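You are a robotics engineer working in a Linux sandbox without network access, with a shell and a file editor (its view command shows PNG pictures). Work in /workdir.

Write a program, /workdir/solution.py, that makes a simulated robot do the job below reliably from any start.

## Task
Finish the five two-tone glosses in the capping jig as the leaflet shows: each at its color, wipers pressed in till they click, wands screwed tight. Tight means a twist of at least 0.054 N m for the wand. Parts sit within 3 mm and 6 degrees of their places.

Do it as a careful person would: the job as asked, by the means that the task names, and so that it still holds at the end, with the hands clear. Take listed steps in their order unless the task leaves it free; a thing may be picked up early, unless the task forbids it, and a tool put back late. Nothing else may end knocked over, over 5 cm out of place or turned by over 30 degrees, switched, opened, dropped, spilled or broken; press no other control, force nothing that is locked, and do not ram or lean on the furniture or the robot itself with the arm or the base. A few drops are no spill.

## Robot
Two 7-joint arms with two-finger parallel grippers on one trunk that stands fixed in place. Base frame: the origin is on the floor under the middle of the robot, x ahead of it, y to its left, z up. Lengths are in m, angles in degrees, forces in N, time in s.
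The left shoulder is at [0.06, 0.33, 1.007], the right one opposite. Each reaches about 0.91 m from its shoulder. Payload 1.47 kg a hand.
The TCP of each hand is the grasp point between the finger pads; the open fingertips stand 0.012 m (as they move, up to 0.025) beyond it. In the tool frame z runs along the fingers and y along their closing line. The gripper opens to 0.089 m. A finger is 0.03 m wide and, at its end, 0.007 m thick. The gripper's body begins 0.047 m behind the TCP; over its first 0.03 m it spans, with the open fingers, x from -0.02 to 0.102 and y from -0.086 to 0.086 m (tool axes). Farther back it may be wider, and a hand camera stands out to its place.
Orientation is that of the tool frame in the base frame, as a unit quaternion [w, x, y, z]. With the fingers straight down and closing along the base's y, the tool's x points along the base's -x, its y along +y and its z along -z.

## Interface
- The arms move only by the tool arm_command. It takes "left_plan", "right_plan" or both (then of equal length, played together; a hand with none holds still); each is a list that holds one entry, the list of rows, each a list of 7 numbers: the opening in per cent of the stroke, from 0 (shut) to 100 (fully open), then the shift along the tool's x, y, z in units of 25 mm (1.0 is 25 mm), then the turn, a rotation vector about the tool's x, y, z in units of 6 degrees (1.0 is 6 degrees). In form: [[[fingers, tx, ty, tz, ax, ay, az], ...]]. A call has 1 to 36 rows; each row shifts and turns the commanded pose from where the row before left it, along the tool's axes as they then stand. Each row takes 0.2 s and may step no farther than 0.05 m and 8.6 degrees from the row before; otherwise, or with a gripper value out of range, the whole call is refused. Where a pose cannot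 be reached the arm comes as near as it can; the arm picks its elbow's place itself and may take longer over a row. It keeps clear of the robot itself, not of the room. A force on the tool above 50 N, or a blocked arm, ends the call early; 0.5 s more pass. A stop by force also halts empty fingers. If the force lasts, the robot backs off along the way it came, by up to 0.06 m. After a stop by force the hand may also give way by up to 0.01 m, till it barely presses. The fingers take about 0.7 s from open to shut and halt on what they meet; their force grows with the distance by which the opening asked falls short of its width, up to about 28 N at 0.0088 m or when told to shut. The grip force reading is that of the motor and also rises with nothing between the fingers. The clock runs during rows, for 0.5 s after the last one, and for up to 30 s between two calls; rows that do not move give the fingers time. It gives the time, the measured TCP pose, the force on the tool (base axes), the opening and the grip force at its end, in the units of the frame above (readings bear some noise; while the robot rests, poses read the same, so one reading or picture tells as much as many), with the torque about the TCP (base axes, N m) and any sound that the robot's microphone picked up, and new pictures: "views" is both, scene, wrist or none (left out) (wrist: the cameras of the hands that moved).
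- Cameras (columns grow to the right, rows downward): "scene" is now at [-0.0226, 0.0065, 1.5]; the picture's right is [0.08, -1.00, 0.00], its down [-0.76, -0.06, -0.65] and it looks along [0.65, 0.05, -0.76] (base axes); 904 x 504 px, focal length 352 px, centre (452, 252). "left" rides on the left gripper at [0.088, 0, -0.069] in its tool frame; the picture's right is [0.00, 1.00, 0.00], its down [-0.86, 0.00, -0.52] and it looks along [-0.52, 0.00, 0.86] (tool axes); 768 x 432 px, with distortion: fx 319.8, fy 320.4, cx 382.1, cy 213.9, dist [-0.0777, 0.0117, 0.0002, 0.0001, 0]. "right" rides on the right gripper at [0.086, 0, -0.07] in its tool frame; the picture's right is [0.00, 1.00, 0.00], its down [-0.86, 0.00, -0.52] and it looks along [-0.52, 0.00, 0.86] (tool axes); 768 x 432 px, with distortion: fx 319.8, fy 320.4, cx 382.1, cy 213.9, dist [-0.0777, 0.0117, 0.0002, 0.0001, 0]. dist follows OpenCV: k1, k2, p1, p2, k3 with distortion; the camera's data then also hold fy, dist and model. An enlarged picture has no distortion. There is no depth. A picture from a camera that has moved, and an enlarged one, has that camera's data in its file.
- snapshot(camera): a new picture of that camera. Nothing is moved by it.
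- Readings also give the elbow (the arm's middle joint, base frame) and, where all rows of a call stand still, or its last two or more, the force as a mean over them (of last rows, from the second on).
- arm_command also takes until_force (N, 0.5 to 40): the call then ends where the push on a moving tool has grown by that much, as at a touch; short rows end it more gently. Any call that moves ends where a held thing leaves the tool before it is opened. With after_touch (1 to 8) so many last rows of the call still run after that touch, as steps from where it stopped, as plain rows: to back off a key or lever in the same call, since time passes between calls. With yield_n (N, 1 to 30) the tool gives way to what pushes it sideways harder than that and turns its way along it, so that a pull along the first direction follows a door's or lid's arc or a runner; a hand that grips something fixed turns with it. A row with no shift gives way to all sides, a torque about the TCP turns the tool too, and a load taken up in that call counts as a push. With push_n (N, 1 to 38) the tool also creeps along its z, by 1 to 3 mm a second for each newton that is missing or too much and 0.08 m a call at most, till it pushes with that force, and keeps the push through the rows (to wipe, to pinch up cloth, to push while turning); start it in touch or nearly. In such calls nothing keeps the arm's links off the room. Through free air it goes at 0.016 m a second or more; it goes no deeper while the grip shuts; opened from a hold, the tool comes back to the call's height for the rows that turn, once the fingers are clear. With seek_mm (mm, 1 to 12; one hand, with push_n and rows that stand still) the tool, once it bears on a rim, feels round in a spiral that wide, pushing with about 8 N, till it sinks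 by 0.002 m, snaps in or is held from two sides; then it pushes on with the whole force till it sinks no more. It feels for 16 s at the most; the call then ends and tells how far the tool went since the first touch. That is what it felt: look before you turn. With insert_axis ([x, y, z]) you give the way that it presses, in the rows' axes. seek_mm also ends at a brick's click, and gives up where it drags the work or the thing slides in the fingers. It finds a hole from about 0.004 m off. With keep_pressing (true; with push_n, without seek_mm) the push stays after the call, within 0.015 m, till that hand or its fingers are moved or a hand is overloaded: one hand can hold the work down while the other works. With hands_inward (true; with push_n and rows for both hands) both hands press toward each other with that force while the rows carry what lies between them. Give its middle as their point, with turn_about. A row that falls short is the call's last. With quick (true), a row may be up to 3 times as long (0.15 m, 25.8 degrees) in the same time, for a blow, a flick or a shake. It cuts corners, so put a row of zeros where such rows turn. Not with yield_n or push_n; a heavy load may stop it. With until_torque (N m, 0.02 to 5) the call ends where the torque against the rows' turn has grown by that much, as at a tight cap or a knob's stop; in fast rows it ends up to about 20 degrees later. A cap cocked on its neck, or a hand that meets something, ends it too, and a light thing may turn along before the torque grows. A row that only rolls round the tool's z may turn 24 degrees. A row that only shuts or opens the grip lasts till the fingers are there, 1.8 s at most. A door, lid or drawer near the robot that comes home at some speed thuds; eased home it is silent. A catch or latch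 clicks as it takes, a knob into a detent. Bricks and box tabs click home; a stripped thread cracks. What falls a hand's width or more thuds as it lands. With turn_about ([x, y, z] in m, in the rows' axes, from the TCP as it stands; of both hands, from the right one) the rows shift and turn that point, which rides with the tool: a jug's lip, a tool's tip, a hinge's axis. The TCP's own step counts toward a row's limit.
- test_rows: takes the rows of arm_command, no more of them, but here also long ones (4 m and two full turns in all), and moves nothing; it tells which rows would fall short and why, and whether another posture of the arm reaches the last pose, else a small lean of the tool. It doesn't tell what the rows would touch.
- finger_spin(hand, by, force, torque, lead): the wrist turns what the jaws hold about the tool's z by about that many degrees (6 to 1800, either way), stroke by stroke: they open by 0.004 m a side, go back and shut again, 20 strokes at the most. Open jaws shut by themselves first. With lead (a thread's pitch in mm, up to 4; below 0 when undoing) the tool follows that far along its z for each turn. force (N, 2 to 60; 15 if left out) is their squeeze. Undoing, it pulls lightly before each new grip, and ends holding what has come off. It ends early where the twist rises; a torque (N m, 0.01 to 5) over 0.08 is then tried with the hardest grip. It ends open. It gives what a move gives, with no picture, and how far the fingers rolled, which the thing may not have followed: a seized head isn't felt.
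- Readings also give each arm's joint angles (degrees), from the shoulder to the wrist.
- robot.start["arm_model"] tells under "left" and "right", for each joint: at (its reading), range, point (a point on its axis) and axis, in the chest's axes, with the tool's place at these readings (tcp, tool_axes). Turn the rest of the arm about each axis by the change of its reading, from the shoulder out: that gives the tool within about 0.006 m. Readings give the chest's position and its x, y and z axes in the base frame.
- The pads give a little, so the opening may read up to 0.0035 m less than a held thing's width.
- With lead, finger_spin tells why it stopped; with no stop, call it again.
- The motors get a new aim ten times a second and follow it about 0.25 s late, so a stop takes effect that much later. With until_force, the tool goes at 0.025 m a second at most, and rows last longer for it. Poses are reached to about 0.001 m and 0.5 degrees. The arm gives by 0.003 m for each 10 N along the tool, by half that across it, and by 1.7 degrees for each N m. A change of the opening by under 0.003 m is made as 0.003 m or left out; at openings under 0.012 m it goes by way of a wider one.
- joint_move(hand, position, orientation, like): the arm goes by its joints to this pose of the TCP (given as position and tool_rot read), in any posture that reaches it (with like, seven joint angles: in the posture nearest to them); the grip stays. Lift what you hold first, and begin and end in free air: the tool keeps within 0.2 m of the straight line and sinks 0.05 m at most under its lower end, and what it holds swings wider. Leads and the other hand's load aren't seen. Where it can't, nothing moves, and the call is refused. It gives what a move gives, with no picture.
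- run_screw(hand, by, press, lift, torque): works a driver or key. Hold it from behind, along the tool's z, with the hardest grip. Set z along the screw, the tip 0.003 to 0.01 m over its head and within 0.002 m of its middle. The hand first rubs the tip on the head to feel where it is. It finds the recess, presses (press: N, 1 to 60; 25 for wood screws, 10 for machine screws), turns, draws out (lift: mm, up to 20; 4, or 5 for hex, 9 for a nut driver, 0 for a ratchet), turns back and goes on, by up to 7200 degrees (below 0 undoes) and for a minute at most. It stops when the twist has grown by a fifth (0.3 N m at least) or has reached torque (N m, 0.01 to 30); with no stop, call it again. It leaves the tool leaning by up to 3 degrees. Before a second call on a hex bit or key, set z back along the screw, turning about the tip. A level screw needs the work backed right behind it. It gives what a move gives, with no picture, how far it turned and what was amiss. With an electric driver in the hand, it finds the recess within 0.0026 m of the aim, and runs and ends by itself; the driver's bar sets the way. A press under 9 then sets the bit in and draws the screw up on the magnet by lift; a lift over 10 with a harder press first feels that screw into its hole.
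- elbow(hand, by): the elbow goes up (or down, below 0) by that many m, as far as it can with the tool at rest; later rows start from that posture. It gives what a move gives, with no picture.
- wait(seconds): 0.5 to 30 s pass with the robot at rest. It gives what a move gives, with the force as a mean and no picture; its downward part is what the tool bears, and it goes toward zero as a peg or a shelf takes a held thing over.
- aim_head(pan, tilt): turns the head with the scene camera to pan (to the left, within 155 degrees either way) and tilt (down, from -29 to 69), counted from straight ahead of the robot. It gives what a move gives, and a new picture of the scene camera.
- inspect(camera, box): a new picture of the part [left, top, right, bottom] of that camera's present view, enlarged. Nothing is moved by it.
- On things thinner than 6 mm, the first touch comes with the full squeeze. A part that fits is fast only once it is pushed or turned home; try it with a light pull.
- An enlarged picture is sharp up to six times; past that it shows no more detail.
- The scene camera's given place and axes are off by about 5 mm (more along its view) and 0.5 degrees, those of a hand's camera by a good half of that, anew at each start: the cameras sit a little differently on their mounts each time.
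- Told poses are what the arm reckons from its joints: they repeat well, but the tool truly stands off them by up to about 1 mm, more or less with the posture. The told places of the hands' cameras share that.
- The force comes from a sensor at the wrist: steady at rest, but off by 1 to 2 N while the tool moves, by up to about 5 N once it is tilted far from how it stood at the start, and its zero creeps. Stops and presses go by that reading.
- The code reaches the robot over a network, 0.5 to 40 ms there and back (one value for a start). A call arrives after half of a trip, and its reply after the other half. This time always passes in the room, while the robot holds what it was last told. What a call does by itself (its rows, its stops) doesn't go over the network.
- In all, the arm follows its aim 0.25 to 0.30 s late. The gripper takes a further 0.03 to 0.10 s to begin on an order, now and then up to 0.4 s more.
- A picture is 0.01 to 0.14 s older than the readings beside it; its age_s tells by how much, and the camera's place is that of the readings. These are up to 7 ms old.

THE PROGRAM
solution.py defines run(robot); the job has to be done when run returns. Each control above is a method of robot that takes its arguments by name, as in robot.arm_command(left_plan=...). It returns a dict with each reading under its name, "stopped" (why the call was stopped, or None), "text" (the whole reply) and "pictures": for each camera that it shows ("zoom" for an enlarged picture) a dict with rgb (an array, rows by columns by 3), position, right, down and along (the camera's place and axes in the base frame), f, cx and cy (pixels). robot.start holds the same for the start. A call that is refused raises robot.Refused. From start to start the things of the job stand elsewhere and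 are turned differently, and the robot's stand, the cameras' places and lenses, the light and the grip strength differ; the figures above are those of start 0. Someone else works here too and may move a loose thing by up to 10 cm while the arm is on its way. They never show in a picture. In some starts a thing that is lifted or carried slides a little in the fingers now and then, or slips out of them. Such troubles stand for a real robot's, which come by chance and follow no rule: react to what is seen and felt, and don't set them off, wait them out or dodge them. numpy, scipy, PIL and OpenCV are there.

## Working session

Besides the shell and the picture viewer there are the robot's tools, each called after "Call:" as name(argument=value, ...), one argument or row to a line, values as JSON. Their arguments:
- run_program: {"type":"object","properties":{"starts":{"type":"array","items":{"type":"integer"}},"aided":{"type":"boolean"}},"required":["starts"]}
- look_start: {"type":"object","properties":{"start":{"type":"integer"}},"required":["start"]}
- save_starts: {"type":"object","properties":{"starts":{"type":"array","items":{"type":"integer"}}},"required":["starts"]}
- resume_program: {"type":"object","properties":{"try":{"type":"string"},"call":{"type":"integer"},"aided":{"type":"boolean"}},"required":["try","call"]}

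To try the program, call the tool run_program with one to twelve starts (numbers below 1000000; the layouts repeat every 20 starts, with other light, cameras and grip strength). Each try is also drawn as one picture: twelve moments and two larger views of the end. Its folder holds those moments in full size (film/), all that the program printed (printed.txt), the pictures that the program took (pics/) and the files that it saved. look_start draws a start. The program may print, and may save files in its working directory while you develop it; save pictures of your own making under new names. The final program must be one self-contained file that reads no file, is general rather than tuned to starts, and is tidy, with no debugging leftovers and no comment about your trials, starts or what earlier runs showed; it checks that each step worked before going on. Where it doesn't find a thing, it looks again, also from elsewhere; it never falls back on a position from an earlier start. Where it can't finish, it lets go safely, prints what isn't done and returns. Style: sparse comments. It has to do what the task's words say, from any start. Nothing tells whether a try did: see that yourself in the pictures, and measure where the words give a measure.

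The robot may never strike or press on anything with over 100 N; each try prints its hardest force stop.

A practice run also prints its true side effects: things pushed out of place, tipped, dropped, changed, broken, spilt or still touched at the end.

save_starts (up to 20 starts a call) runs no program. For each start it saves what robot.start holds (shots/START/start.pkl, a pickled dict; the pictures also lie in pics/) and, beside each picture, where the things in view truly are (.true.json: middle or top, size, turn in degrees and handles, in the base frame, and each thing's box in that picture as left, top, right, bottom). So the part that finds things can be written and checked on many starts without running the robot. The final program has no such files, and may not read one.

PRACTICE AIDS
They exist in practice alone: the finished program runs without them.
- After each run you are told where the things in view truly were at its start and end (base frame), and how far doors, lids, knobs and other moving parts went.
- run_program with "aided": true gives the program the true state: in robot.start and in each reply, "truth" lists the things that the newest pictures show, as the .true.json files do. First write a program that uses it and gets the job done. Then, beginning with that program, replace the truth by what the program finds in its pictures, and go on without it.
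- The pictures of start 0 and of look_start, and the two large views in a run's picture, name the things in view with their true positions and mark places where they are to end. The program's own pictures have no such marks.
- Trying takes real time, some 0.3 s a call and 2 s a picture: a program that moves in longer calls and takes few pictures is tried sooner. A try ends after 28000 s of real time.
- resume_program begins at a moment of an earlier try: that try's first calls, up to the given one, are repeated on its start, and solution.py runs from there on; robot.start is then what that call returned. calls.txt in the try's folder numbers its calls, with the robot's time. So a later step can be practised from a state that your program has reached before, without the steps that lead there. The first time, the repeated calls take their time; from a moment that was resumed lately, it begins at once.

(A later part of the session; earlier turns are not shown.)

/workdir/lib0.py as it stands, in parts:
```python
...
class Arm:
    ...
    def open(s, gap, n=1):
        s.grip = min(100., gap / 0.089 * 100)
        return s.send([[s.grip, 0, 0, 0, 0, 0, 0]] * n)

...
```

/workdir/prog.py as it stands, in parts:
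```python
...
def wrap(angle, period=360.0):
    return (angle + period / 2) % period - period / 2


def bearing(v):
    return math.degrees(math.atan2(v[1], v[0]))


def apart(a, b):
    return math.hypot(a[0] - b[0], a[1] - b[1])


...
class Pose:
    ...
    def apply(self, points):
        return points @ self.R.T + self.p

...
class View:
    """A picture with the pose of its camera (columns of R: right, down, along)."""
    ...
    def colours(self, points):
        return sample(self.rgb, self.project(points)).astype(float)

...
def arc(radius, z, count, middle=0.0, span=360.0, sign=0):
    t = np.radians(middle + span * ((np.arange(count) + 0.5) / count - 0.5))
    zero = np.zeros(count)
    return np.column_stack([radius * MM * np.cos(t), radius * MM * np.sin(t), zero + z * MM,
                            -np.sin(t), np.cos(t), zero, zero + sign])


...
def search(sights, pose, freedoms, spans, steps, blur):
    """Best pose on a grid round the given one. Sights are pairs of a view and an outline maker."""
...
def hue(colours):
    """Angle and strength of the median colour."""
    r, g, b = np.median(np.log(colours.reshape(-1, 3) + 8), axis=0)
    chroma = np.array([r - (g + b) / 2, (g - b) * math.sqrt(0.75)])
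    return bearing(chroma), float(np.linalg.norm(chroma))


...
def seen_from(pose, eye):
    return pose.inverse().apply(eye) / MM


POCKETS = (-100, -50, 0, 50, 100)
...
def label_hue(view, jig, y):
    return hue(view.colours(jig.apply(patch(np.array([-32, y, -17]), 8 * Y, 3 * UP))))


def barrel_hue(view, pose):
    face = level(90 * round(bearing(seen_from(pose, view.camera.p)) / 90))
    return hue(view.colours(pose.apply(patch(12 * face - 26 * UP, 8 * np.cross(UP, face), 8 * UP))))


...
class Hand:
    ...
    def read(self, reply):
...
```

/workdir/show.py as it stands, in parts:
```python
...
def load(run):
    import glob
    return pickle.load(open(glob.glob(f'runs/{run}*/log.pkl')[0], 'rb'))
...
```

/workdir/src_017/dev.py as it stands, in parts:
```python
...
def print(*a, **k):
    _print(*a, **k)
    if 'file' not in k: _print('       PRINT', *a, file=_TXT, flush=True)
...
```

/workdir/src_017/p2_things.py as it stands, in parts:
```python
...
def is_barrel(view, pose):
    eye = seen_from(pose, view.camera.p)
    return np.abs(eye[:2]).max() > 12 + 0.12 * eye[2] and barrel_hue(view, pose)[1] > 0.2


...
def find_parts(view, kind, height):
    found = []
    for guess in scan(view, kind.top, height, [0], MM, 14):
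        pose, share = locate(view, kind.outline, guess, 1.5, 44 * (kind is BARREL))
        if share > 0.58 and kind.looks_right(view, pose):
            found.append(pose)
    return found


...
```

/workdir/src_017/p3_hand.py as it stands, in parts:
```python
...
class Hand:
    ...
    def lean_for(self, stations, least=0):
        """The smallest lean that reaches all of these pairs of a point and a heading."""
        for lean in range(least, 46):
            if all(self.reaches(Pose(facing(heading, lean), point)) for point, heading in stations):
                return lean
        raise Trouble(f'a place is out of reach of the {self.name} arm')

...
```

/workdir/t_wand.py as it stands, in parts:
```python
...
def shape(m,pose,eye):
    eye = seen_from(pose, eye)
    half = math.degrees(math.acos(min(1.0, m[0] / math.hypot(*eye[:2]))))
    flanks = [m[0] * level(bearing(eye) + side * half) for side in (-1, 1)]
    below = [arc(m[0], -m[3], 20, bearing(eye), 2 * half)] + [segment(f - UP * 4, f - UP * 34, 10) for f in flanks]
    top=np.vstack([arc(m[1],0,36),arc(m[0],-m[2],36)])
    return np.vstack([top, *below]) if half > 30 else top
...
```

```bash
cd /workdir && cat > t_hue.py <<'E'
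import re,glob,numpy as np,itertools
w=lambda a:(a+180)%360-180
res=[]
for f in sorted(glob.glob('runs/01[6-9]*/log.txt')+glob.glob('runs/02*/log.txt')):
    t=open(f).read()
    lab=np.array(re.search(r'HUE labels \[([^\]]*)\]',t).group(1).split(),float)
    lr=np.array(re.findall(r'HUE look_round (\S+) (\S+)',t),float)[:5]
    fb=np.array(re.findall(r'HUE fetch_barrel (\S+) (\S+)',t),float)
    costs=sorted((sum(w(lr[list(p),0]-lab)**2),p) for p in itertools.permutations(range(5)))
    tones=lr[list(costs[0][1]),0]
    left=list(range(5)); m=99; order=[]
    for h,_ in fb[:5]:
        d=sorted((abs(w(tones[k]-h)),k) for k in left)
        if len(d)>1: m=min(m,(d[1][0]-d[0][0])/2)
        left.remove(d[0][1]); order.append(d[0][1])
    res.append((m,np.sqrt(costs[1][0]-costs[0][0]),lr[:,1].min(),f.split('/')[1],order))
for k in range(3): print([ (round(float(r[k]),2),r[3]) for r in sorted(res,key=lambda r:r[k])[:4]])
print({tuple(r[4]) for r in res},len(res))
E
python3 t_hue.py
```

```text
[(11.0, '016_start39'), (12.5, '019_start116'), (13.0, '017_start46'), (13.5, '017_start47')]
[(38.75, '020_start139'), (39.96, '016_start39'), (40.99, '017_start54'), (41.28, '019_start118')]
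[(0.26, '019_start119'), (0.27, '019_start113'), (0.28, '017_start40'), (0.28, '020_start121')]
{(3, 1, 4, 0, 2)} 54
```

```bash
cd /workdir && cat > t_marg.py <<'E'
from prog import *
import pickle,glob,json,re,sys
def mk(e):
    v=View.__new__(View); v.rgb=cv2.imdecode(e['png'],1); v.camera=Pose(*e['camera']); v.focal=e['focal']; v.centre=e['centre']; v.radial=e['radial']; v.size=np.array(v.rgb.shape[1::-1]); v.slope_cache={}
    return v
S={}
def add(k,v,tag): S.setdefault(k,[]).append((round(float(v),2),tag))
for f in sorted(glob.glob('runs/01[6-9]*/log.pkl')+glob.glob('runs/02*/log.pkl')):
    tag=f.split('/')[1]; n=int(re.search(r'start(\d+)',f).group(1))%20
    th=[t for g in glob.glob(f'shots/{n}/pics/*.true.json') for t in json.load(open(g))['things']]
    for e in pickle.load(open(f,'rb')):
        if 'read_jig' in e['where']:
            v=mk(e); p=Pose(e['fits'][-1]['R'],e['fits'][-1]['p'])
            add('label',min(label_hue(v,p,y)[1] for y in POCKETS),tag)
        if e['where'].endswith('survey'):
            v=mk(e)
            for fit in e['fits']:
                p=Pose(fit['R'],fit['p']); key={'barrel_outline':'barrel','flange_outline':'wiper','wand_outline':'wand'}[fit['shape']]
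                d=min([apart(t['centre'],p.p) for t in th if t['name'].endswith(key)])
                true=d<0.004
                if not true and (fit['share']<0.45 or (d<0.05 and d>0.04)): continue
                pre=('T ' if true else 'F ')+key
                add(pre+' share',fit['share'],tag)
                if key=='barrel': add(pre+' strength',barrel_hue(v,p)[1],tag)
                if key=='wiper':
                    bore, flange, around = (np.median(v.colours(p.apply(arc(r, 0, 24)[:, :3]))) for r in (3.5, 7.2, 11))
                    add(pre+' ratio',min(flange/bore/1.15,flange/around),tag)
                if key=='wand':
                    top, flank = arc(6, 0, 24), arc(11.95, -12, 24, bearing(seen_from(p, v.camera.p)), 90)
                    tones = [hue(v.colours(p.apply(ring[:, :3]))) for ring in (top, flank)]
                    add(pre+' hueoff',min(abs(wrap(a-45)) for a,s in tones if s>0.15) if any(s>0.15 for a,s in tones) else 99,tag)
                    add(pre+' strength',max([s for a,s in tones if abs(wrap(a-45))<30] or [0]),tag)
for k in sorted(S):
    v=sorted(S[k]); print(k,len(v),v[:3],v[len(v)//2][0],v[-3:])
E
python3 t_marg.py
```

```text
F wand hueoff 6 [(1.3, '017_start52'), (1.78, '017_start52'), (12.74, '016_start48')] 99.0 [(99.0, '017_start47'), (99.0, '018_start72'), (99.0, '020_start123')]
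F wand share 6 [(0.46, '017_start47'), (0.46, '017_start52'), (0.46, '020_start123')] 0.48 [(0.48, '016_start48'), (0.5, '017_start52'), (0.52, '018_start72')]
F wand strength 6 [(0.0, '017_start47'), (0.0, '018_start72'), (0.0, '020_start123')] 0.57 [(0.57, '016_start48'), (0.75, '017_start52'), (0.76, '017_start52')]
F wiper ratio 128 [(0.64, '016_start53'), (0.7, '017_start52'), (0.71, '017_start47')] 0.8 [(0.88, '016_start48'), (0.9, '016_start34'), (0.91, '019_start119')]
F wiper share 128 [(0.46, '016_start32'), (0.46, '016_start34'), (0.46, '016_start39')] 0.5 [(0.61, '018_start93'), (0.62, '020_start139'), (0.64, '018_start66')]
T barrel share 270 [(0.62, '016_start39'), (0.64, '016_start53'), (0.64, '019_start117')] 0.79 [(0.89, '018_start74'), (0.89, '020_start133'), (0.92, '018_start52')]
T barrel strength 270 [(0.26, '019_start119'), (0.27, '019_start113'), (0.28, '017_start40')] 0.57 [(1.09, '016_start44'), (1.11, '016_start48'), (1.14, '019_start108')]
T wand hueoff 280 [(0.02, '020_start128'), (0.03, '017_start52'), (0.04, '017_start41')] 1.32 [(5.4, '020_start132'), (5.91, '017_start52'), (6.51, '016_start48')]
T wand share 280 [(0.6, '016_start38'), (0.6, '019_start118'), (0.61, '016_start44')] 0.79 [(0.91, '017_start47'), (0.91, '017_start54'), (0.91, '018_start93')]
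T wand strength 280 [(0.45, '020_start120'), (0.46, '020_start120'), (0.48, '020_start120')] 0.65 [(0.88, '016_start38'), (0.88, '018_start74'), (0.96, '019_start106')]
T wiper ratio 285 [(2.24, '016_start36'), (2.25, '020_start127'), (2.28, '017_start41')] 2.65 [(3.03, '016_start44'), (3.03, '019_start106'), (3.04, '019_start106')]
T wiper share 285 [(0.68, '020_start124'), (0.71, '020_start124'), (0.72, '020_start124')] 0.81 [(0.99, '017_start52'), (0.99, '017_start52'), (0.99, '019_start114')]
label 54 [(0.46, '020_start139'), (0.48, '019_start119'), (0.49, '016_start30')] 0.56 [(0.66, '019_start116'), (0.68, '016_start37'), (0.68, '019_start118')]
```

```bash
cd /workdir && sed -i 's/for lean in range(least, 46):/for lean in range(least, 56):/' src/p3_hand.py && sed -i 's/barrel_hue(view, pose)\[1\] > 0.2$/barrel_hue(view, pose)[1] > 0.15/; s/if share > 0.58 and kind.looks_right/if share > 0.55 and kind.looks_right/' src/p2_things.py && diff src_017/p2_things.py src/p2_things.py; ./build.sh final; python3 fake.py; awk 'length>120' solution.py; grep -n '#\|"""' solution.py | cut -c1-150; grep -n "open(\|print(" solution.py
```

```text
151c151
<     return np.abs(eye[:2]).max() > 12 + 0.12 * eye[2] and barrel_hue(view, pose)[1] > 0.2
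---
>     return np.abs(eye[:2]).max() > 12 + 0.12 * eye[2] and barrel_hue(view, pose)[1] > 0.15
195c195
<         if share > 0.58 and kind.looks_right(view, pose):
---
>         if share > 0.55 and kind.looks_right(view, pose):
1053 prog.py
undefined set()
unused {'run', '__init__', '__matmul__'} set()
unknown attrs {'__dict__'}
1:"""Caps five lip glosses in their jig: barrels by colour, then wipers, then wands."""
18:# ---------------------------------------------------------------- geometry
87:    """Tool axes: fingers down, leaning towards the heading, camera on that side."""
92:    """How far the fingertips stand beyond the TCP; the linkage swings on an arc."""
96:# ---------------------------------------------------------------- pictures
107:    """A picture with the pose of its camera (columns of R: right, down, along)."""
147:        """Step in log colour across an outline. A sign asks for a rise in brightness (1) or saturation (2)
148:        along the normal, or for a fall if it is negative."""
157:        """Offset along each normal to the likeliest edge, and that edge's contrast."""
172:# ---------------------------------------------------------------- outline fitting
173:# An outline is an array of rows (point, tangent, sign) in the frame of its thing.
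174:# A freedom is (shift in m, turn in degrees) per unit, both in the frame of the pictures.
208:    """Best pose on a grid round the given one. Sights are pairs of a view and an outline maker."""
224:    """Pulls the outline onto the edges. Gives the pose and the share of the outline that lies on one."""
257:    """The likeliest places of a flat outline that lies level at this height."""
288:    """Fits a thing that stands upright at a known height."""
297:    """Angle and strength of the median colour."""
308:# ---------------------------------------------------------------- the things
309:# Sizes are in mm. The frame of a thing lies in the middle of its top.
317:    """How far from the axis the lines of sight to an outline pass this level."""
324:    """Leaves out what a level disc hides."""
419:    """A kind of part, with its outlines when it stands ready, when it is held and when it is in the jig.
424:    """
462:    """The pose of a part in the hand, where it may have slid or swung. A wiper may also be cocked sideways."""
479:# ---------------------------------------------------------------- the arms
486:    """The TCP's height at which the fingers, or what hangs from them, pass over all parts."""
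524:        """The smallest lean that reaches all of these pairs of a point and a heading."""
535:        """Runs the rows; tells whether one of the limits ended them."""
562:        """Up, across at this height of the TCP or higher, and down."""
569:        """Comes down towards the target in stages, each of which takes out most of the error of the last."""
581:        """A picture, enlarged round these points if there are any."""
595:        """Finds how the camera really sits, from the outline of the fingers."""
616:        """Lifts the hand clear and rolls its camera to the outer side."""
628:# ---------------------------------------------------------------- the job
649:    """A grasp with a lean at which the other places are in reach too."""
656:    """Goes over a part and measures it from close by."""
680:    """A part in the hand: where it stood, its pose in the hand, and the pocket that it is meant for."""
717:        """How far the thread has drawn a wand down."""
731:        """Wipers and wands stand on the right; the left hand only takes those that spare the right one a stretch."""
735:    # ---- looking round
759:        """Measures the jig from close by and gives the hues of its labels."""
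771:        """Finds the parts of a kind that are still to be put in; gives them with the views that showed them."""
813:    # ---- picking up and setting down
816:        """The hand is widest along its closing line: too wide for the tray's end, where the leaflet stands."""
843:        """Takes a barrel by its front and back and stands it where the one before it stood."""
863:    # ---- putting in
866:        """Measures the load and the opening that it goes into in one picture; gives the opening's middle."""
881:        """Lowers the load into its place by feel and lets go; gives where its top then is."""
908:        """Presses a wiper home with the lower edge of the fingertips."""
927:    # ---- screwing
931:        """Turns a snug cap on in small steps; tells whether the twist came up firm."""
943:        """Turns a wand in strokes about its own axis, following the thread down."""
981:    # ---- the order of work
1005:        """Puts back what the hand carries, or else just loosens it, and lifts it clear."""
1033:                print('Setback:', trouble)
1042:                print('Setback:', trouble)
1045:                print(f'Not done at pocket {index + 1} from the right: {words}')
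```

Call:
run_program(
  starts=[1000,2001,3002,4003,5004,6005,7006,8007,9008,10009,11010,12011],
)

```text
start 1000: the program ran to its end; ended at 904 s after 586 calls; force stops 0; side effects: none; picture: runs/021_start1000/film.png
truly, at the start (base frame, m): glitter gloss barrel middle [0.586, 0.333, 0.799], turned -95.0 degrees; glitter gloss barrel middle [0.59, 0.241, 0.799], turned -91.0 degrees; glitter gloss barrel middle [0.582, 0.424, 0.799], turned -87.0 degrees; glitter gloss barrel middle [0.564, 0.286, 0.799], turned -83.0 degrees; glitter gloss barrel middle [0.56, 0.377, 0.799], turned -79.0 degrees; wiper middle [0.538, -0.166, 0.772], turned -93.0 degrees; wand middle [0.618, -0.171, 0.809], turned -93.0 degrees; wiper middle [0.536, -0.212, 0.772], turned -93.0 degrees; wand middle [0.615, -0.216, 0.809], turned -93.0 degrees; wiper middle [0.533, -0.258, 0.772], turned -93.0 degrees; wand middle [0.613, -0.262, 0.809], turned -93.0 degrees; wiper middle [0.53, -0.304, 0.772], turned -93.0 degrees; wand middle [0.61, -0.308, 0.809], turned -93.0 degrees; wiper middle [0.528, -0.35, 0.772], turned -93.0 degrees; wand middle [0.608, -0.354, 0.809], turned -93.0 degrees; wand tray middle [0.578, -0.26, 0.787], turned -93.0 degrees
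truly, at the end (base frame, m): glitter gloss barrel middle [0.625, 0.15, 0.805], turned -92.0 degrees; glitter gloss barrel middle [0.625, 0.1, 0.805], turned -92.0 degrees; glitter gloss barrel middle [0.625, 0.05, 0.805], turned -92.0 degrees; glitter gloss barrel middle [0.625, 0.0, 0.805], turned -92.0 degrees; glitter gloss barrel middle [0.625, -0.05, 0.805], turned -92.0 degrees; wiper middle [0.625, 0.15, 0.835], turned -78.0 degrees; wand middle [0.625, 0.15, 0.825], turned 110.0 degrees; wiper middle [0.625, 0.1, 0.835], turned -70.0 degrees; wand middle [0.625, 0.1, 0.825], turned 111.0 degrees; wiper middle [0.625, 0.05, 0.835], turned -69.0 degrees; wand middle [0.625, 0.05, 0.825], turned 112.0 degrees; wiper middle [0.625, 0.0, 0.835], turned -74.0 degrees; wand middle [0.625, 0.0, 0.825], turned 111.0 degrees; wiper middle [0.625, -0.05, 0.835], turned -65.0 degrees; wand middle [0.625, -0.05, 0.825], turned 114.0 degrees; filled tube tray middle [0.574, 0.332, 0.766], turned -87.0 degrees

start 2001: the program ran to its end; ended at 902 s after 575 calls; force stops 0; side effects: none; picture: runs/021_start2001/film.png
truly, at the start (base frame, m): glitter gloss barrel middle [0.616, 0.397, 0.799], turned -95.0 degrees; glitter gloss barrel middle [0.622, 0.305, 0.799], turned -91.0 degrees; glitter gloss barrel middle [0.611, 0.489, 0.799], turned -87.0 degrees; glitter gloss barrel middle [0.595, 0.35, 0.799], turned -83.0 degrees; glitter gloss barrel middle [0.59, 0.442, 0.799], turned -79.0 degrees; wiper middle [0.504, -0.133, 0.772], turned -82.0 degrees; wand middle [0.583, -0.121, 0.809], turned -82.0 degrees; wiper middle [0.511, -0.179, 0.772], turned -82.0 degrees; wand middle [0.59, -0.167, 0.809], turned -82.0 degrees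; wiper middle [0.518, -0.224, 0.772], turned -82.0 degrees; wand middle [0.597, -0.212, 0.809], turned -82.0 degrees; wiper middle [0.524, -0.27, 0.772], turned -82.0 degrees; wand middle [0.603, -0.258, 0.809], turned -82.0 degrees; wiper middle [0.531, -0.315, 0.772], turned -82.0 degrees; wand middle [0.61, -0.304, 0.809], turned -82.0 degrees; wand tray middle [0.562, -0.218, 0.787], turned -82.0 degrees
truly, at the end (base frame, m): glitter gloss barrel middle [0.625, 0.2, 0.805], turned -92.0 degrees; glitter gloss barrel middle [0.625, 0.15, 0.805], turned -92.0 degrees; glitter gloss barrel middle [0.625, 0.1, 0.805], turned -92.0 degrees; glitter gloss barrel middle [0.625, 0.05, 0.805], turned -92.0 degrees; glitter gloss barrel middle [0.625, 0.0, 0.805], turned -92.0 degrees; wand middle [0.625, 0.2, 0.825], turned 117.0 degrees; wiper middle [0.625, 0.15, 0.835], turned -68.0 degrees; wand middle [0.625, 0.15, 0.825], turned 116.0 degrees; wiper middle [0.625, 0.1, 0.835], turned -63.0 degrees; wand middle [0.625, 0.1, 0.825], turned 121.0 degrees; wiper middle [0.625, 0.05, 0.835], turned -38.0 degrees; wand middle [0.625, 0.05, 0.825], turned 123.0 degrees; wiper middle [0.625, 0.0, 0.835], turned -48.0 degrees; wand middle [0.625, 0.0, 0.825], turned 125.0 degrees; wand tray middle [0.562, -0.218, 0.787], turned -81.0 degrees; filled tube tray middle [0.604, 0.397, 0.766], turned -87.0 degrees

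start 3002: the program ran to its end; ended at 921 s after 565 calls; force stops 0; side effects: none; picture: runs/021_start3002/film.png
truly, at the start (base frame, m): glitter gloss barrel middle [0.492, 0.241, 0.799], turned -97.0 degrees; glitter gloss barrel middle [0.494, 0.149, 0.799], turned -93.0 degrees; glitter gloss barrel middle [0.489, 0.332, 0.799], turned -89.0 degrees; glitter gloss barrel middle [0.469, 0.194, 0.799], turned -85.0 degrees; glitter gloss barrel middle [0.467, 0.286, 0.799], turned -81.0 degrees; wiper middle [0.479, -0.277, 0.772], turned -97.0 degrees; wand middle [0.558, -0.287, 0.809], turned -97.0 degrees; wiper middle [0.473, -0.323, 0.772], turned -97.0 degrees; wand middle [0.553, -0.332, 0.809], turned -97.0 degrees; wiper middle [0.468, -0.369, 0.772], turned -97.0 degrees; wand middle [0.547, -0.378, 0.809], turned -97.0 degrees; wiper middle [0.462, -0.414, 0.772], turned -97.0 degrees; wand middle [0.542, -0.424, 0.809], turned -97.0 degrees; wiper middle [0.457, -0.46, 0.772], turned -97.0 degrees; wand middle [0.536, -0.469, 0.809], turned -97.0 degrees; filled tube tray middle [0.48, 0.24, 0.766], turned -89.0 degrees
truly, at the end (base frame, m): glitter gloss barrel middle [0.575, 0.05, 0.805], turned -92.0 degrees; glitter gloss barrel middle [0.575, 0.0, 0.805], turned -92.0 degrees; glitter gloss barrel middle [0.575, -0.05, 0.805], turned -91.0 degrees; glitter gloss barrel middle [0.575, -0.1, 0.805], turned -92.0 degrees; glitter gloss barrel middle [0.575, -0.15, 0.805], turned -92.0 degrees; wiper middle [0.575, 0.05, 0.835], turned -73.0 degrees; wand middle [0.575, 0.05, 0.825], turned 111.0 degrees; wiper middle [0.575, 0.0, 0.835], turned -70.0 degrees; wand middle [0.575, 0.0, 0.825], turned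 114.0 degrees; wiper middle [0.575, -0.05, 0.835], turned -62.0 degrees; wand middle [0.575, -0.05, 0.825], turned 118.0 degrees; wiper middle [0.575, -0.1, 0.835], turned -58.0 degrees; wand middle [0.575, -0.1, 0.825], turned 117.0 degrees; wiper middle [0.575, -0.15, 0.835], turned -55.0 degrees; wand middle [0.575, -0.15, 0.825], turned 117.0 degrees; wand tray middle [0.513, -0.373, 0.787], turned -97.0 degrees

start 4003: the program ran to its end; ended at 915 s after 571 calls; force stops 0; side effects: none; picture: runs/021_start4003/film.png
truly, at the start (base frame, m): glitter gloss barrel middle [0.621, 0.291, 0.799], turned -101.0 degrees; glitter gloss barrel middle [0.616, 0.199, 0.799], turned -97.0 degrees; glitter gloss barrel middle [0.626, 0.383, 0.799], turned -93.0 degrees; glitter gloss barrel middle [0.595, 0.247, 0.799], turned -89.0 degrees; glitter gloss barrel middle [0.6, 0.338, 0.799], turned -85.0 degrees; wiper middle [0.576, -0.199, 0.772], turned -86.0 degrees; wand middle [0.656, -0.193, 0.809], turned -86.0 degrees; wiper middle [0.58, -0.245, 0.772], turned -86.0 degrees; wand middle [0.659, -0.238, 0.809], turned -86.0 degrees; wiper middle [0.583, -0.29, 0.772], turned -86.0 degrees; wand middle [0.663, -0.284, 0.809], turned -86.0 degrees; wiper middle [0.587, -0.336, 0.772], turned -86.0 degrees; wand middle [0.666, -0.33, 0.809], turned -86.0 degrees; wiper middle [0.59, -0.382, 0.772], turned -86.0 degrees; wand middle [0.67, -0.376, 0.809], turned -86.0 degrees; filled tube tray middle [0.609, 0.292, 0.766], turned -93.0 degrees
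truly, at the end (base frame, m): glitter gloss barrel middle [0.675, 0.1, 0.805], turned -91.0 degrees; glitter gloss barrel middle [0.675, 0.05, 0.805], turned -92.0 degrees; glitter gloss barrel middle [0.675, 0.0, 0.805], turned -91.0 degrees; glitter gloss barrel middle [0.675, -0.05, 0.805], turned -92.0 degrees; glitter gloss barrel middle [0.675, -0.1, 0.805], turned -92.0 degrees; wiper middle [0.675, 0.1, 0.835], turned -73.0 degrees; wand middle [0.675, 0.1, 0.825], turned 116.0 degrees; wiper middle [0.675, 0.05, 0.835], turned -69.0 degrees; wand middle [0.675, 0.05, 0.825], turned 118.0 degrees; wiper middle [0.675, 0.0, 0.835], turned -60.0 degrees; wand middle [0.675, 0.0, 0.825], turned 117.0 degrees; wiper middle [0.675, -0.05, 0.835], turned -59.0 degrees; wand middle [0.675, -0.05, 0.825], turned 117.0 degrees; wiper middle [0.675, -0.1, 0.835], turned -54.0 degrees; wand middle [0.675, -0.1, 0.825], turned 117.0 degrees; filled tube tray middle [0.609, 0.292, 0.766], turned -93.0 degrees

start 5004: the program ran to its end; ended at 929 s after 579 calls; force stops 0; side effects: none; picture: runs/021_start5004/film.png
truly, at the start (base frame, m): glitter gloss barrel middle [0.599, 0.341, 0.799], turned -107.0 degrees; glitter gloss barrel middle [0.584, 0.251, 0.799], turned -103.0 degrees; glitter gloss barrel middle [0.614, 0.432, 0.799], turned -99.0 degrees; glitter gloss barrel middle [0.568, 0.3, 0.799], turned -95.0 degrees; glitter gloss barrel middle [0.583, 0.391, 0.799], turned -91.0 degrees; wiper middle [0.595, -0.139, 0.772], turned -91.0 degrees; wand middle [0.675, -0.141, 0.809], turned -91.0 degrees; wiper middle [0.594, -0.185, 0.772], turned -91.0 degrees; wand middle [0.674, -0.187, 0.809], turned -91.0 degrees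; wiper middle [0.593, -0.231, 0.772], turned -91.0 degrees; wand middle [0.673, -0.233, 0.809], turned -91.0 degrees; wiper middle [0.592, -0.277, 0.772], turned -91.0 degrees; wand middle [0.672, -0.279, 0.809], turned -91.0 degrees; wiper middle [0.591, -0.323, 0.772], turned -91.0 degrees; wand middle [0.671, -0.325, 0.809], turned -91.0 degrees; wand tray middle [0.638, -0.232, 0.787], turned -91.0 degrees
truly, at the end (base frame, m): glitter gloss barrel middle [0.675, 0.15, 0.805], turned -92.0 degrees; glitter gloss barrel middle [0.675, 0.1, 0.805], turned -92.0 degrees; glitter gloss barrel middle [0.675, 0.05, 0.805], turned -92.0 degrees; glitter gloss barrel middle [0.675, 0.0, 0.805], turned -92.0 degrees; glitter gloss barrel middle [0.675, -0.05, 0.805], turned -92.0 degrees; wiper middle [0.675, 0.15, 0.835], turned -71.0 degrees; wand middle [0.675, 0.15, 0.825], turned 108.0 degrees; wiper middle [0.675, 0.1, 0.835], turned -74.0 degrees; wand middle [0.675, 0.1, 0.825], turned 109.0 degrees; wiper middle [0.675, 0.05, 0.835], turned -78.0 degrees; wand middle [0.675, 0.05, 0.825], turned 109.0 degrees; wiper middle [0.675, 0.0, 0.835], turned -74.0 degrees; wand middle [0.675, 0.0, 0.825], turned 110.0 degrees; wiper middle [0.675, -0.05, 0.835], turned -74.0 degrees; wand middle [0.675, -0.05, 0.825], turned 111.0 degrees; filled tube tray middle [0.587, 0.343, 0.766], turned -99.0 degrees

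start 6005: the program ran to its end; ended at 885 s after 559 calls; force stops 0; side effects: none; picture: runs/021_start6005/film.png
truly, at the start (base frame, m): glitter gloss barrel middle [0.54, 0.235, 0.799], turned -108.0 degrees; glitter gloss barrel middle [0.523, 0.145, 0.799], turned -104.0 degrees; glitter gloss barrel middle [0.557, 0.326, 0.799], turned -100.0 degrees; glitter gloss barrel middle [0.508, 0.194, 0.799], turned -96.0 degrees; glitter gloss barrel middle [0.525, 0.285, 0.799], turned -92.0 degrees; wiper middle [0.48, -0.273, 0.772], turned -96.0 degrees; wand middle [0.56, -0.282, 0.809], turned -96.0 degrees; wiper middle [0.475, -0.319, 0.772], turned -96.0 degrees; wand middle [0.555, -0.328, 0.809], turned -96.0 degrees; wiper middle [0.47, -0.365, 0.772], turned -96.0 degrees; wand middle [0.55, -0.373, 0.809], turned -96.0 degrees; wiper middle [0.465, -0.411, 0.772], turned -96.0 degrees; wand middle [0.545, -0.419, 0.809], turned -96.0 degrees; wiper middle [0.461, -0.456, 0.772], turned -96.0 degrees; wand middle [0.54, -0.465, 0.809], turned -96.0 degrees; capping jig middle [0.575, -0.05, 0.777], turned -90.0 degrees
truly, at the end (base frame, m): glitter gloss barrel middle [0.575, 0.05, 0.805], turned -92.0 degrees; glitter gloss barrel middle [0.575, 0.0, 0.805], turned -92.0 degrees; glitter gloss barrel middle [0.575, -0.05, 0.805], turned -92.0 degrees; glitter gloss barrel middle [0.575, -0.1, 0.805], turned -92.0 degrees; glitter gloss barrel middle [0.575, -0.15, 0.805], turned -92.0 degrees; wiper middle [0.575, 0.05, 0.835], turned -75.0 degrees; wand middle [0.575, 0.05, 0.825], turned 116.0 degrees; wiper middle [0.575, 0.0, 0.835], turned -71.0 degrees; wand middle [0.575, 0.0, 0.825], turned 114.0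 degrees; wiper middle [0.575, -0.05, 0.835], turned -64.0 degrees; wand middle [0.575, -0.05, 0.825], turned 115.0 degrees; wiper middle [0.575, -0.1, 0.835], turned -61.0 degrees; wand middle [0.575, -0.1, 0.825], turned 116.0 degrees; wiper middle [0.575, -0.15, 0.835], turned -52.0 degrees; wand middle [0.575, -0.15, 0.825], turned 117.0 degrees; wand tray middle [0.516, -0.369, 0.787], turned -96.0 degrees

start 7006: the program ran to its end; ended at 934 s after 581 calls; force stops 0; side effects: none; picture: runs/021_start7006/film.png
truly, at the start (base frame, m): glitter gloss barrel middle [0.548, 0.441, 0.799], turned -108.0 degrees; glitter gloss barrel middle [0.532, 0.35, 0.799], turned -104.0 degrees; glitter gloss barrel middle [0.563, 0.532, 0.799], turned -100.0 degrees; glitter gloss barrel middle [0.516, 0.4, 0.799], turned -96.0 degrees; glitter gloss barrel middle [0.532, 0.491, 0.799], turned -92.0 degrees; wiper middle [0.531, -0.068, 0.772], turned -90.0 degrees; wand middle [0.611, -0.069, 0.809], turned -90.0 degrees; wiper middle [0.531, -0.114, 0.772], turned -90.0 degrees; wand middle [0.611, -0.115, 0.809], turned -90.0 degrees; wiper middle [0.531, -0.16, 0.772], turned -90.0 degrees; wand middle [0.611, -0.161, 0.809], turned -90.0 degrees; wiper middle [0.53, -0.206, 0.772], turned -90.0 degrees; wand middle [0.61, -0.207, 0.809], turned -90.0 degrees; wiper middle [0.53, -0.252, 0.772], turned -90.0 degrees; wand middle [0.61, -0.253, 0.809], turned -90.0 degrees; capping jig middle [0.625, 0.15, 0.777], turned -90.0 degrees
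truly, at the end (base frame, m): glitter gloss barrel middle [0.625, 0.25, 0.805], turned -92.0 degrees; glitter gloss barrel middle [0.625, 0.2, 0.805], turned -92.0 degrees; glitter gloss barrel middle [0.625, 0.15, 0.805], turned -92.0 degrees; glitter gloss barrel middle [0.625, 0.1, 0.805], turned -92.0 degrees; glitter gloss barrel middle [0.625, 0.05, 0.805], turned -92.0 degrees; wiper middle [0.625, 0.25, 0.835], turned -57.0 degrees; wand middle [0.625, 0.25, 0.825], turned 116.0 degrees; wiper middle [0.625, 0.2, 0.835], turned -67.0 degrees; wand middle [0.625, 0.2, 0.825], turned 115.0 degrees; wiper middle [0.625, 0.15, 0.835], turned -66.0 degrees; wand middle [0.625, 0.15, 0.825], turned 111.0 degrees; wiper middle [0.625, 0.1, 0.835], turned -73.0 degrees; wand middle [0.625, 0.1, 0.825], turned 113.0 degrees; wiper middle [0.625, 0.05, 0.835], turned -78.0 degrees; wand middle [0.625, 0.05, 0.825], turned 114.0 degrees; filled tube tray middle [0.536, 0.443, 0.766], turned -100.0 degrees

start 8007: the program ran to its end; ended at 904 s after 574 calls; force stops 0; side effects: none; picture: runs/021_start8007/film.png
truly, at the start (base frame, m): glitter gloss barrel middle [0.502, 0.25, 0.799], turned -94.0 degrees; glitter gloss barrel middle [0.508, 0.158, 0.799], turned -90.0 degrees; glitter gloss barrel middle [0.497, 0.341, 0.799], turned -86.0 degrees; glitter gloss barrel middle [0.481, 0.202, 0.799], turned -82.0 degrees; glitter gloss barrel middle [0.476, 0.294, 0.799], turned -78.0 degrees; wiper middle [0.396, -0.278, 0.772], turned -80.0 degrees; wand middle [0.475, -0.265, 0.809], turned -80.0 degrees; wiper middle [0.404, -0.324, 0.772], turned -80.0 degrees; wand middle [0.482, -0.31, 0.809], turned -80.0 degrees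; wiper middle [0.411, -0.369, 0.772], turned -80.0 degrees; wand middle [0.49, -0.356, 0.809], turned -80.0 degrees; wiper middle [0.419, -0.414, 0.772], turned -80.0 degrees; wand middle [0.498, -0.401, 0.809], turned -80.0 degrees; wiper middle [0.426, -0.46, 0.772], turned -80.0 degrees; wand middle [0.505, -0.447, 0.809], turned -80.0 degrees; capping jig middle [0.525, -0.05, 0.777], turned -90.0 degrees
truly, at the end (base frame, m): glitter gloss barrel middle [0.525, 0.05, 0.805], turned -92.0 degrees; glitter gloss barrel middle [0.525, 0.0, 0.805], turned -92.0 degrees; glitter gloss barrel middle [0.525, -0.05, 0.805], turned -92.0 degrees; glitter gloss barrel middle [0.525, -0.1, 0.805], turned -92.0 degrees; glitter gloss barrel middle [0.525, -0.15, 0.805], turned -91.0 degrees; wiper middle [0.525, 0.05, 0.835], turned -52.0 degrees; wand middle [0.525, 0.05, 0.825], turned 128.0 degrees; wiper middle [0.525, 0.0, 0.835], turned -43.0 degrees; wand middle [0.525, 0.0, 0.825], turned 133.0 degrees; wiper middle [0.525, -0.05, 0.835], turned -41.0 degrees; wand middle [0.525, -0.05, 0.825], turned 132.0 degrees; wiper middle [0.525, -0.1, 0.835], turned -49.0 degrees; wand middle [0.525, -0.1, 0.825], turned 133.0 degrees; wiper middle [0.525, -0.15, 0.835], turned -45.0 degrees; wand tray middle [0.455, -0.362, 0.787], turned -81.0 degrees; capping leaflet middle [0.448, 0.613, 0.893], turned -88.0 degrees

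start 9008: the program ran to its end; ended at 918 s after 581 calls; force stops 0; side effects: none; picture: runs/021_start9008/film.png
truly, at the start (base frame, m): glitter gloss barrel middle [0.495, 0.343, 0.799], turned -99.0 degrees; glitter gloss barrel middle [0.494, 0.251, 0.799], turned -95.0 degrees; glitter gloss barrel middle [0.496, 0.435, 0.799], turned -91.0 degrees; glitter gloss barrel middle [0.471, 0.297, 0.799], turned -87.0 degrees; glitter gloss barrel middle [0.472, 0.389, 0.799], turned -83.0 degrees; wiper middle [0.498, -0.144, 0.772], turned -107.0 degrees; wand middle [0.574, -0.167, 0.809], turned -107.0 degrees; wiper middle [0.484, -0.188, 0.772], turned -107.0 degrees; wand middle [0.561, -0.211, 0.809], turned -107.0 degrees; wiper middle [0.471, -0.232, 0.772], turned -107.0 degrees; wand middle [0.547, -0.255, 0.809], turned -107.0 degrees; wiper middle [0.457, -0.276, 0.772], turned -107.0 degrees; wand middle [0.534, -0.299, 0.809], turned -107.0 degrees; wiper middle [0.444, -0.32, 0.772], turned -107.0 degrees; wand middle [0.52, -0.343, 0.809], turned -107.0 degrees; filled tube tray middle [0.483, 0.343, 0.766], turned -91.0 degrees
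truly, at the end (base frame, m): glitter gloss barrel middle [0.575, 0.15, 0.805], turned -92.0 degrees; glitter gloss barrel middle [0.575, 0.1, 0.805], turned -92.0 degrees; glitter gloss barrel middle [0.575, 0.05, 0.805], turned -92.0 degrees; glitter gloss barrel middle [0.575, 0.0, 0.805], turned -92.0 degrees; glitter gloss barrel middle [0.575, -0.05, 0.805], turned -92.0 degrees; wand middle [0.575, 0.15, 0.825], turned 97.0 degrees; wiper middle [0.575, 0.1, 0.835], turned -86.0 degrees; wand middle [0.575, 0.1, 0.825], turned 102.0 degrees; wiper middle [0.575, 0.05, 0.835], turned -85.0 degrees; wand middle [0.575, 0.05, 0.825], turned 99.0 degrees; wiper middle [0.575, 0.0, 0.835], turned -75.0 degrees; wand middle [0.575, 0.0, 0.825], turned 101.0 degrees; wiper middle [0.575, -0.05, 0.835], turned -82.0 degrees; wand middle [0.575, -0.05, 0.825], turned 101.0 degrees; filled tube tray middle [0.483, 0.343, 0.766], turned -91.0 degrees; wand tray middle [0.514, -0.245, 0.787], turned -107.0 degrees

start 10009: the program ran to its end; ended at 916 s after 574 calls; force stops 0; side effects: none; picture: runs/021_start10009/film.png
truly, at the start (base frame, m): glitter gloss barrel middle [0.591, 0.398, 0.799], turned -102.0 degrees; glitter gloss barrel middle [0.585, 0.307, 0.799], turned -98.0 degrees; glitter gloss barrel middle [0.597, 0.49, 0.799], turned -94.0 degrees; glitter gloss barrel middle [0.564, 0.354, 0.799], turned -90.0 degrees; glitter gloss barrel middle [0.57, 0.446, 0.799], turned -86.0 degrees; wiper middle [0.52, -0.119, 0.772], turned -80.0 degrees; wand middle [0.599, -0.106, 0.809], turned -80.0 degrees; wiper middle [0.527, -0.165, 0.772], turned -80.0 degrees; wand middle [0.606, -0.151, 0.809], turned -80.0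 degrees; wiper middle [0.535, -0.21, 0.772], turned -80.0 degrees; wand middle [0.614, -0.197, 0.809], turned -80.0 degrees; wiper middle [0.543, -0.255, 0.772], turned -80.0 degrees; wand middle [0.622, -0.242, 0.809], turned -80.0 degrees; wiper middle [0.551, -0.301, 0.772], turned -80.0 degrees; wand middle [0.63, -0.287, 0.809], turned -80.0 degrees; wand tray middle [0.58, -0.202, 0.787], turned -80.0 degrees
truly, at the end (base frame, m): glitter gloss barrel middle [0.625, 0.2, 0.805], turned -92.0 degrees; glitter gloss barrel middle [0.625, 0.15, 0.805], turned -92.0 degrees; glitter gloss barrel middle [0.625, 0.1, 0.805], turned -92.0 degrees; glitter gloss barrel middle [0.625, 0.05, 0.805], turned -92.0 degrees; glitter gloss barrel middle [0.625, 0.0, 0.805], turned -92.0 degrees; wiper middle [0.625, 0.2, 0.835], turned -70.0 degrees; wand middle [0.625, 0.2, 0.825], turned 119.0 degrees; wiper middle [0.625, 0.15, 0.835], turned -68.0 degrees; wand middle [0.625, 0.15, 0.825], turned 119.0 degrees; wiper middle [0.625, 0.1, 0.835], turned -62.0 degrees; wand middle [0.625, 0.1, 0.825], turned 121.0 degrees; wiper middle [0.625, 0.05, 0.835], turned -56.0 degrees; wand middle [0.625, 0.05, 0.825], turned 136.0 degrees; wiper middle [0.625, 0.0, 0.835], turned -50.0 degrees; wand middle [0.625, 0.0, 0.825], turned 130.0 degrees; filled tube tray middle [0.579, 0.399, 0.766], turned -94.0 degrees

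start 11010: the program ran to its end; ended at 892 s after 561 calls; force stops 0; side effects: none; picture: runs/021_start11010/film.png
truly, at the start (base frame, m): glitter gloss barrel middle [0.619, 0.39, 0.799], turned -95.0 degrees; glitter gloss barrel middle [0.624, 0.298, 0.799], turned -91.0 degrees; glitter gloss barrel middle [0.615, 0.482, 0.799], turned -87.0 degrees; glitter gloss barrel middle [0.598, 0.343, 0.799], turned -83.0 degrees; glitter gloss barrel middle [0.593, 0.434, 0.799], turned -79.0 degrees; wiper middle [0.53, -0.108, 0.772], turned -101.0 degrees; wand middle [0.609, -0.123, 0.809], turned -101.0 degrees; wiper middle [0.522, -0.153, 0.772], turned -101.0 degrees; wand middle [0.6, -0.168, 0.809], turned -101.0 degrees; wiper middle [0.513, -0.199, 0.772], turned -101.0 degrees; wand middle [0.592, -0.214, 0.809], turned -101.0 degrees; wiper middle [0.504, -0.244, 0.772], turned -101.0 degrees; wand middle [0.583, -0.259, 0.809], turned -101.0 degrees; wiper middle [0.496, -0.289, 0.772], turned -101.0 degrees; wand middle [0.574, -0.304, 0.809], turned -101.0 degrees; wand tray middle [0.557, -0.207, 0.787], turned -101.0 degrees
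truly, at the end (base frame, m): glitter gloss barrel middle [0.625, 0.2, 0.805], turned -92.0 degrees; glitter gloss barrel middle [0.625, 0.15, 0.805], turned -92.0 degrees; glitter gloss barrel middle [0.625, 0.1, 0.805], turned -92.0 degrees; glitter gloss barrel middle [0.625, 0.05, 0.805], turned -92.0 degrees; glitter gloss barrel middle [0.625, 0.0, 0.805], turned -92.0 degrees; wiper middle [0.625, 0.2, 0.835], turned -84.0 degrees; wand middle [0.625, 0.2, 0.825], turned 95.0 degrees; wiper middle [0.625, 0.15, 0.835], turned -79.0 degrees; wand middle [0.625, 0.15, 0.825], turned 100.0 degrees; wiper middle [0.625, 0.1, 0.835], turned -76.0 degrees; wand middle [0.625, 0.1, 0.825], turned 102.0 degrees; wiper middle [0.625, 0.05, 0.835], turned -77.0 degrees; wand middle [0.625, 0.05, 0.825], turned 104.0 degrees; wiper middle [0.625, 0.0, 0.835], turned -78.0 degrees; wand middle [0.625, 0.0, 0.825], turned 105.0 degrees; wand tray middle [0.557, -0.205, 0.787], turned -101.0 degrees

start 12011: the program ran to its end; ended at 910 s after 558 calls; force stops 0; side effects: none; picture: runs/021_start12011/film.png
truly, at the start (base frame, m): glitter gloss barrel middle [0.585, 0.338, 0.799], turned -106.0 degrees; glitter gloss barrel middle [0.572, 0.247, 0.799], turned -102.0 degrees; glitter gloss barrel middle [0.598, 0.429, 0.799], turned -98.0 degrees; glitter gloss barrel middle [0.555, 0.296, 0.799], turned -94.0 degrees; glitter gloss barrel middle [0.568, 0.387, 0.799], turned -90.0 degrees; wiper middle [0.491, -0.17, 0.772], turned -82.0 degrees; wand middle [0.57, -0.158, 0.809], turned -82.0 degrees; wiper middle [0.498, -0.216, 0.772], turned -82.0 degrees; wand middle [0.577, -0.204, 0.809], turned -82.0 degrees; wiper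 middle [0.504, -0.261, 0.772], turned -82.0 degrees; wand middle [0.584, -0.249, 0.809], turned -82.0 degrees; wiper middle [0.511, -0.307, 0.772], turned -82.0 degrees; wand middle [0.59, -0.295, 0.809], turned -82.0 degrees; wiper middle [0.518, -0.352, 0.772], turned -82.0 degrees; wand middle [0.597, -0.34, 0.809], turned -82.0 degrees; wand tray middle [0.549, -0.255, 0.787], turned -82.0 degrees
truly, at the end (base frame, m): glitter gloss barrel middle [0.625, 0.15, 0.805], turned -92.0 degrees; glitter gloss barrel middle [0.625, 0.1, 0.805], turned -91.0 degrees; glitter gloss barrel middle [0.625, 0.05, 0.805], turned -92.0 degrees; glitter gloss barrel middle [0.625, 0.0, 0.805], turned -92.0 degrees; glitter gloss barrel middle [0.625, -0.05, 0.805], turned -92.0 degrees; wiper middle [0.625, 0.15, 0.835], turned -75.0 degrees; wand middle [0.625, 0.15, 0.825], turned 118.0 degrees; wiper middle [0.625, 0.1, 0.835], turned -65.0 degrees; wand middle [0.625, 0.1, 0.825], turned 116.0 degrees; wiper middle [0.625, 0.05, 0.835], turned -61.0 degrees; wand middle [0.625, 0.05, 0.825], turned 122.0 degrees; wiper middle [0.625, 0.0, 0.835], turned -47.0 degrees; wand middle [0.625, 0.0, 0.825], turned 123.0 degrees; wiper middle [0.625, -0.05, 0.835], turned -45.0 degrees; wand middle [0.625, -0.05, 0.825], turned 124.0 degrees; wand tray middle [0.549, -0.255, 0.787], turned -82.0 degrees
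```

```bash
cd /workdir && ls && wc -l solution.py && md5sum solution.py && ls tries 2>/dev/null | tail -5
```

```text
__pycache__
allviews.pkl
build.sh
dv.py
fake.py
fing6.pkl
fing7.pkl
fingerfit.py
fingerfit2.py
fingerfit3.py
jigfit.py
lg.sh
lib0.py
mkset.py
mont.py
mounts.pkl
partfit.py
pics
prog.py
runs
shots
show.py
solution.py
src
src_015
src_017
start0
t_dims.py
t_fl.py
t_fp.py
t_held.py
t_held2.py
t_held3.py
t_held4.py
t_held5.py
t_hue.py
t_jz.py
t_lay.py
t_lean.py
t_loc.py
t_m.py
t_map.py
t_marg.py
t_moved.py
t_ramp.py
t_reach.py
t_scan.py
t_sh.py
t_slide.py
t_wand.py
t_wip.py
t_wip2.py
t_wip3.py
t_wip4.py
t_yaw.py
tools.py
tw.py
v
wipers.pkl
1053 solution.py
c66ab17f354b4d259c04e7e36d98d5ad  solution.py
```

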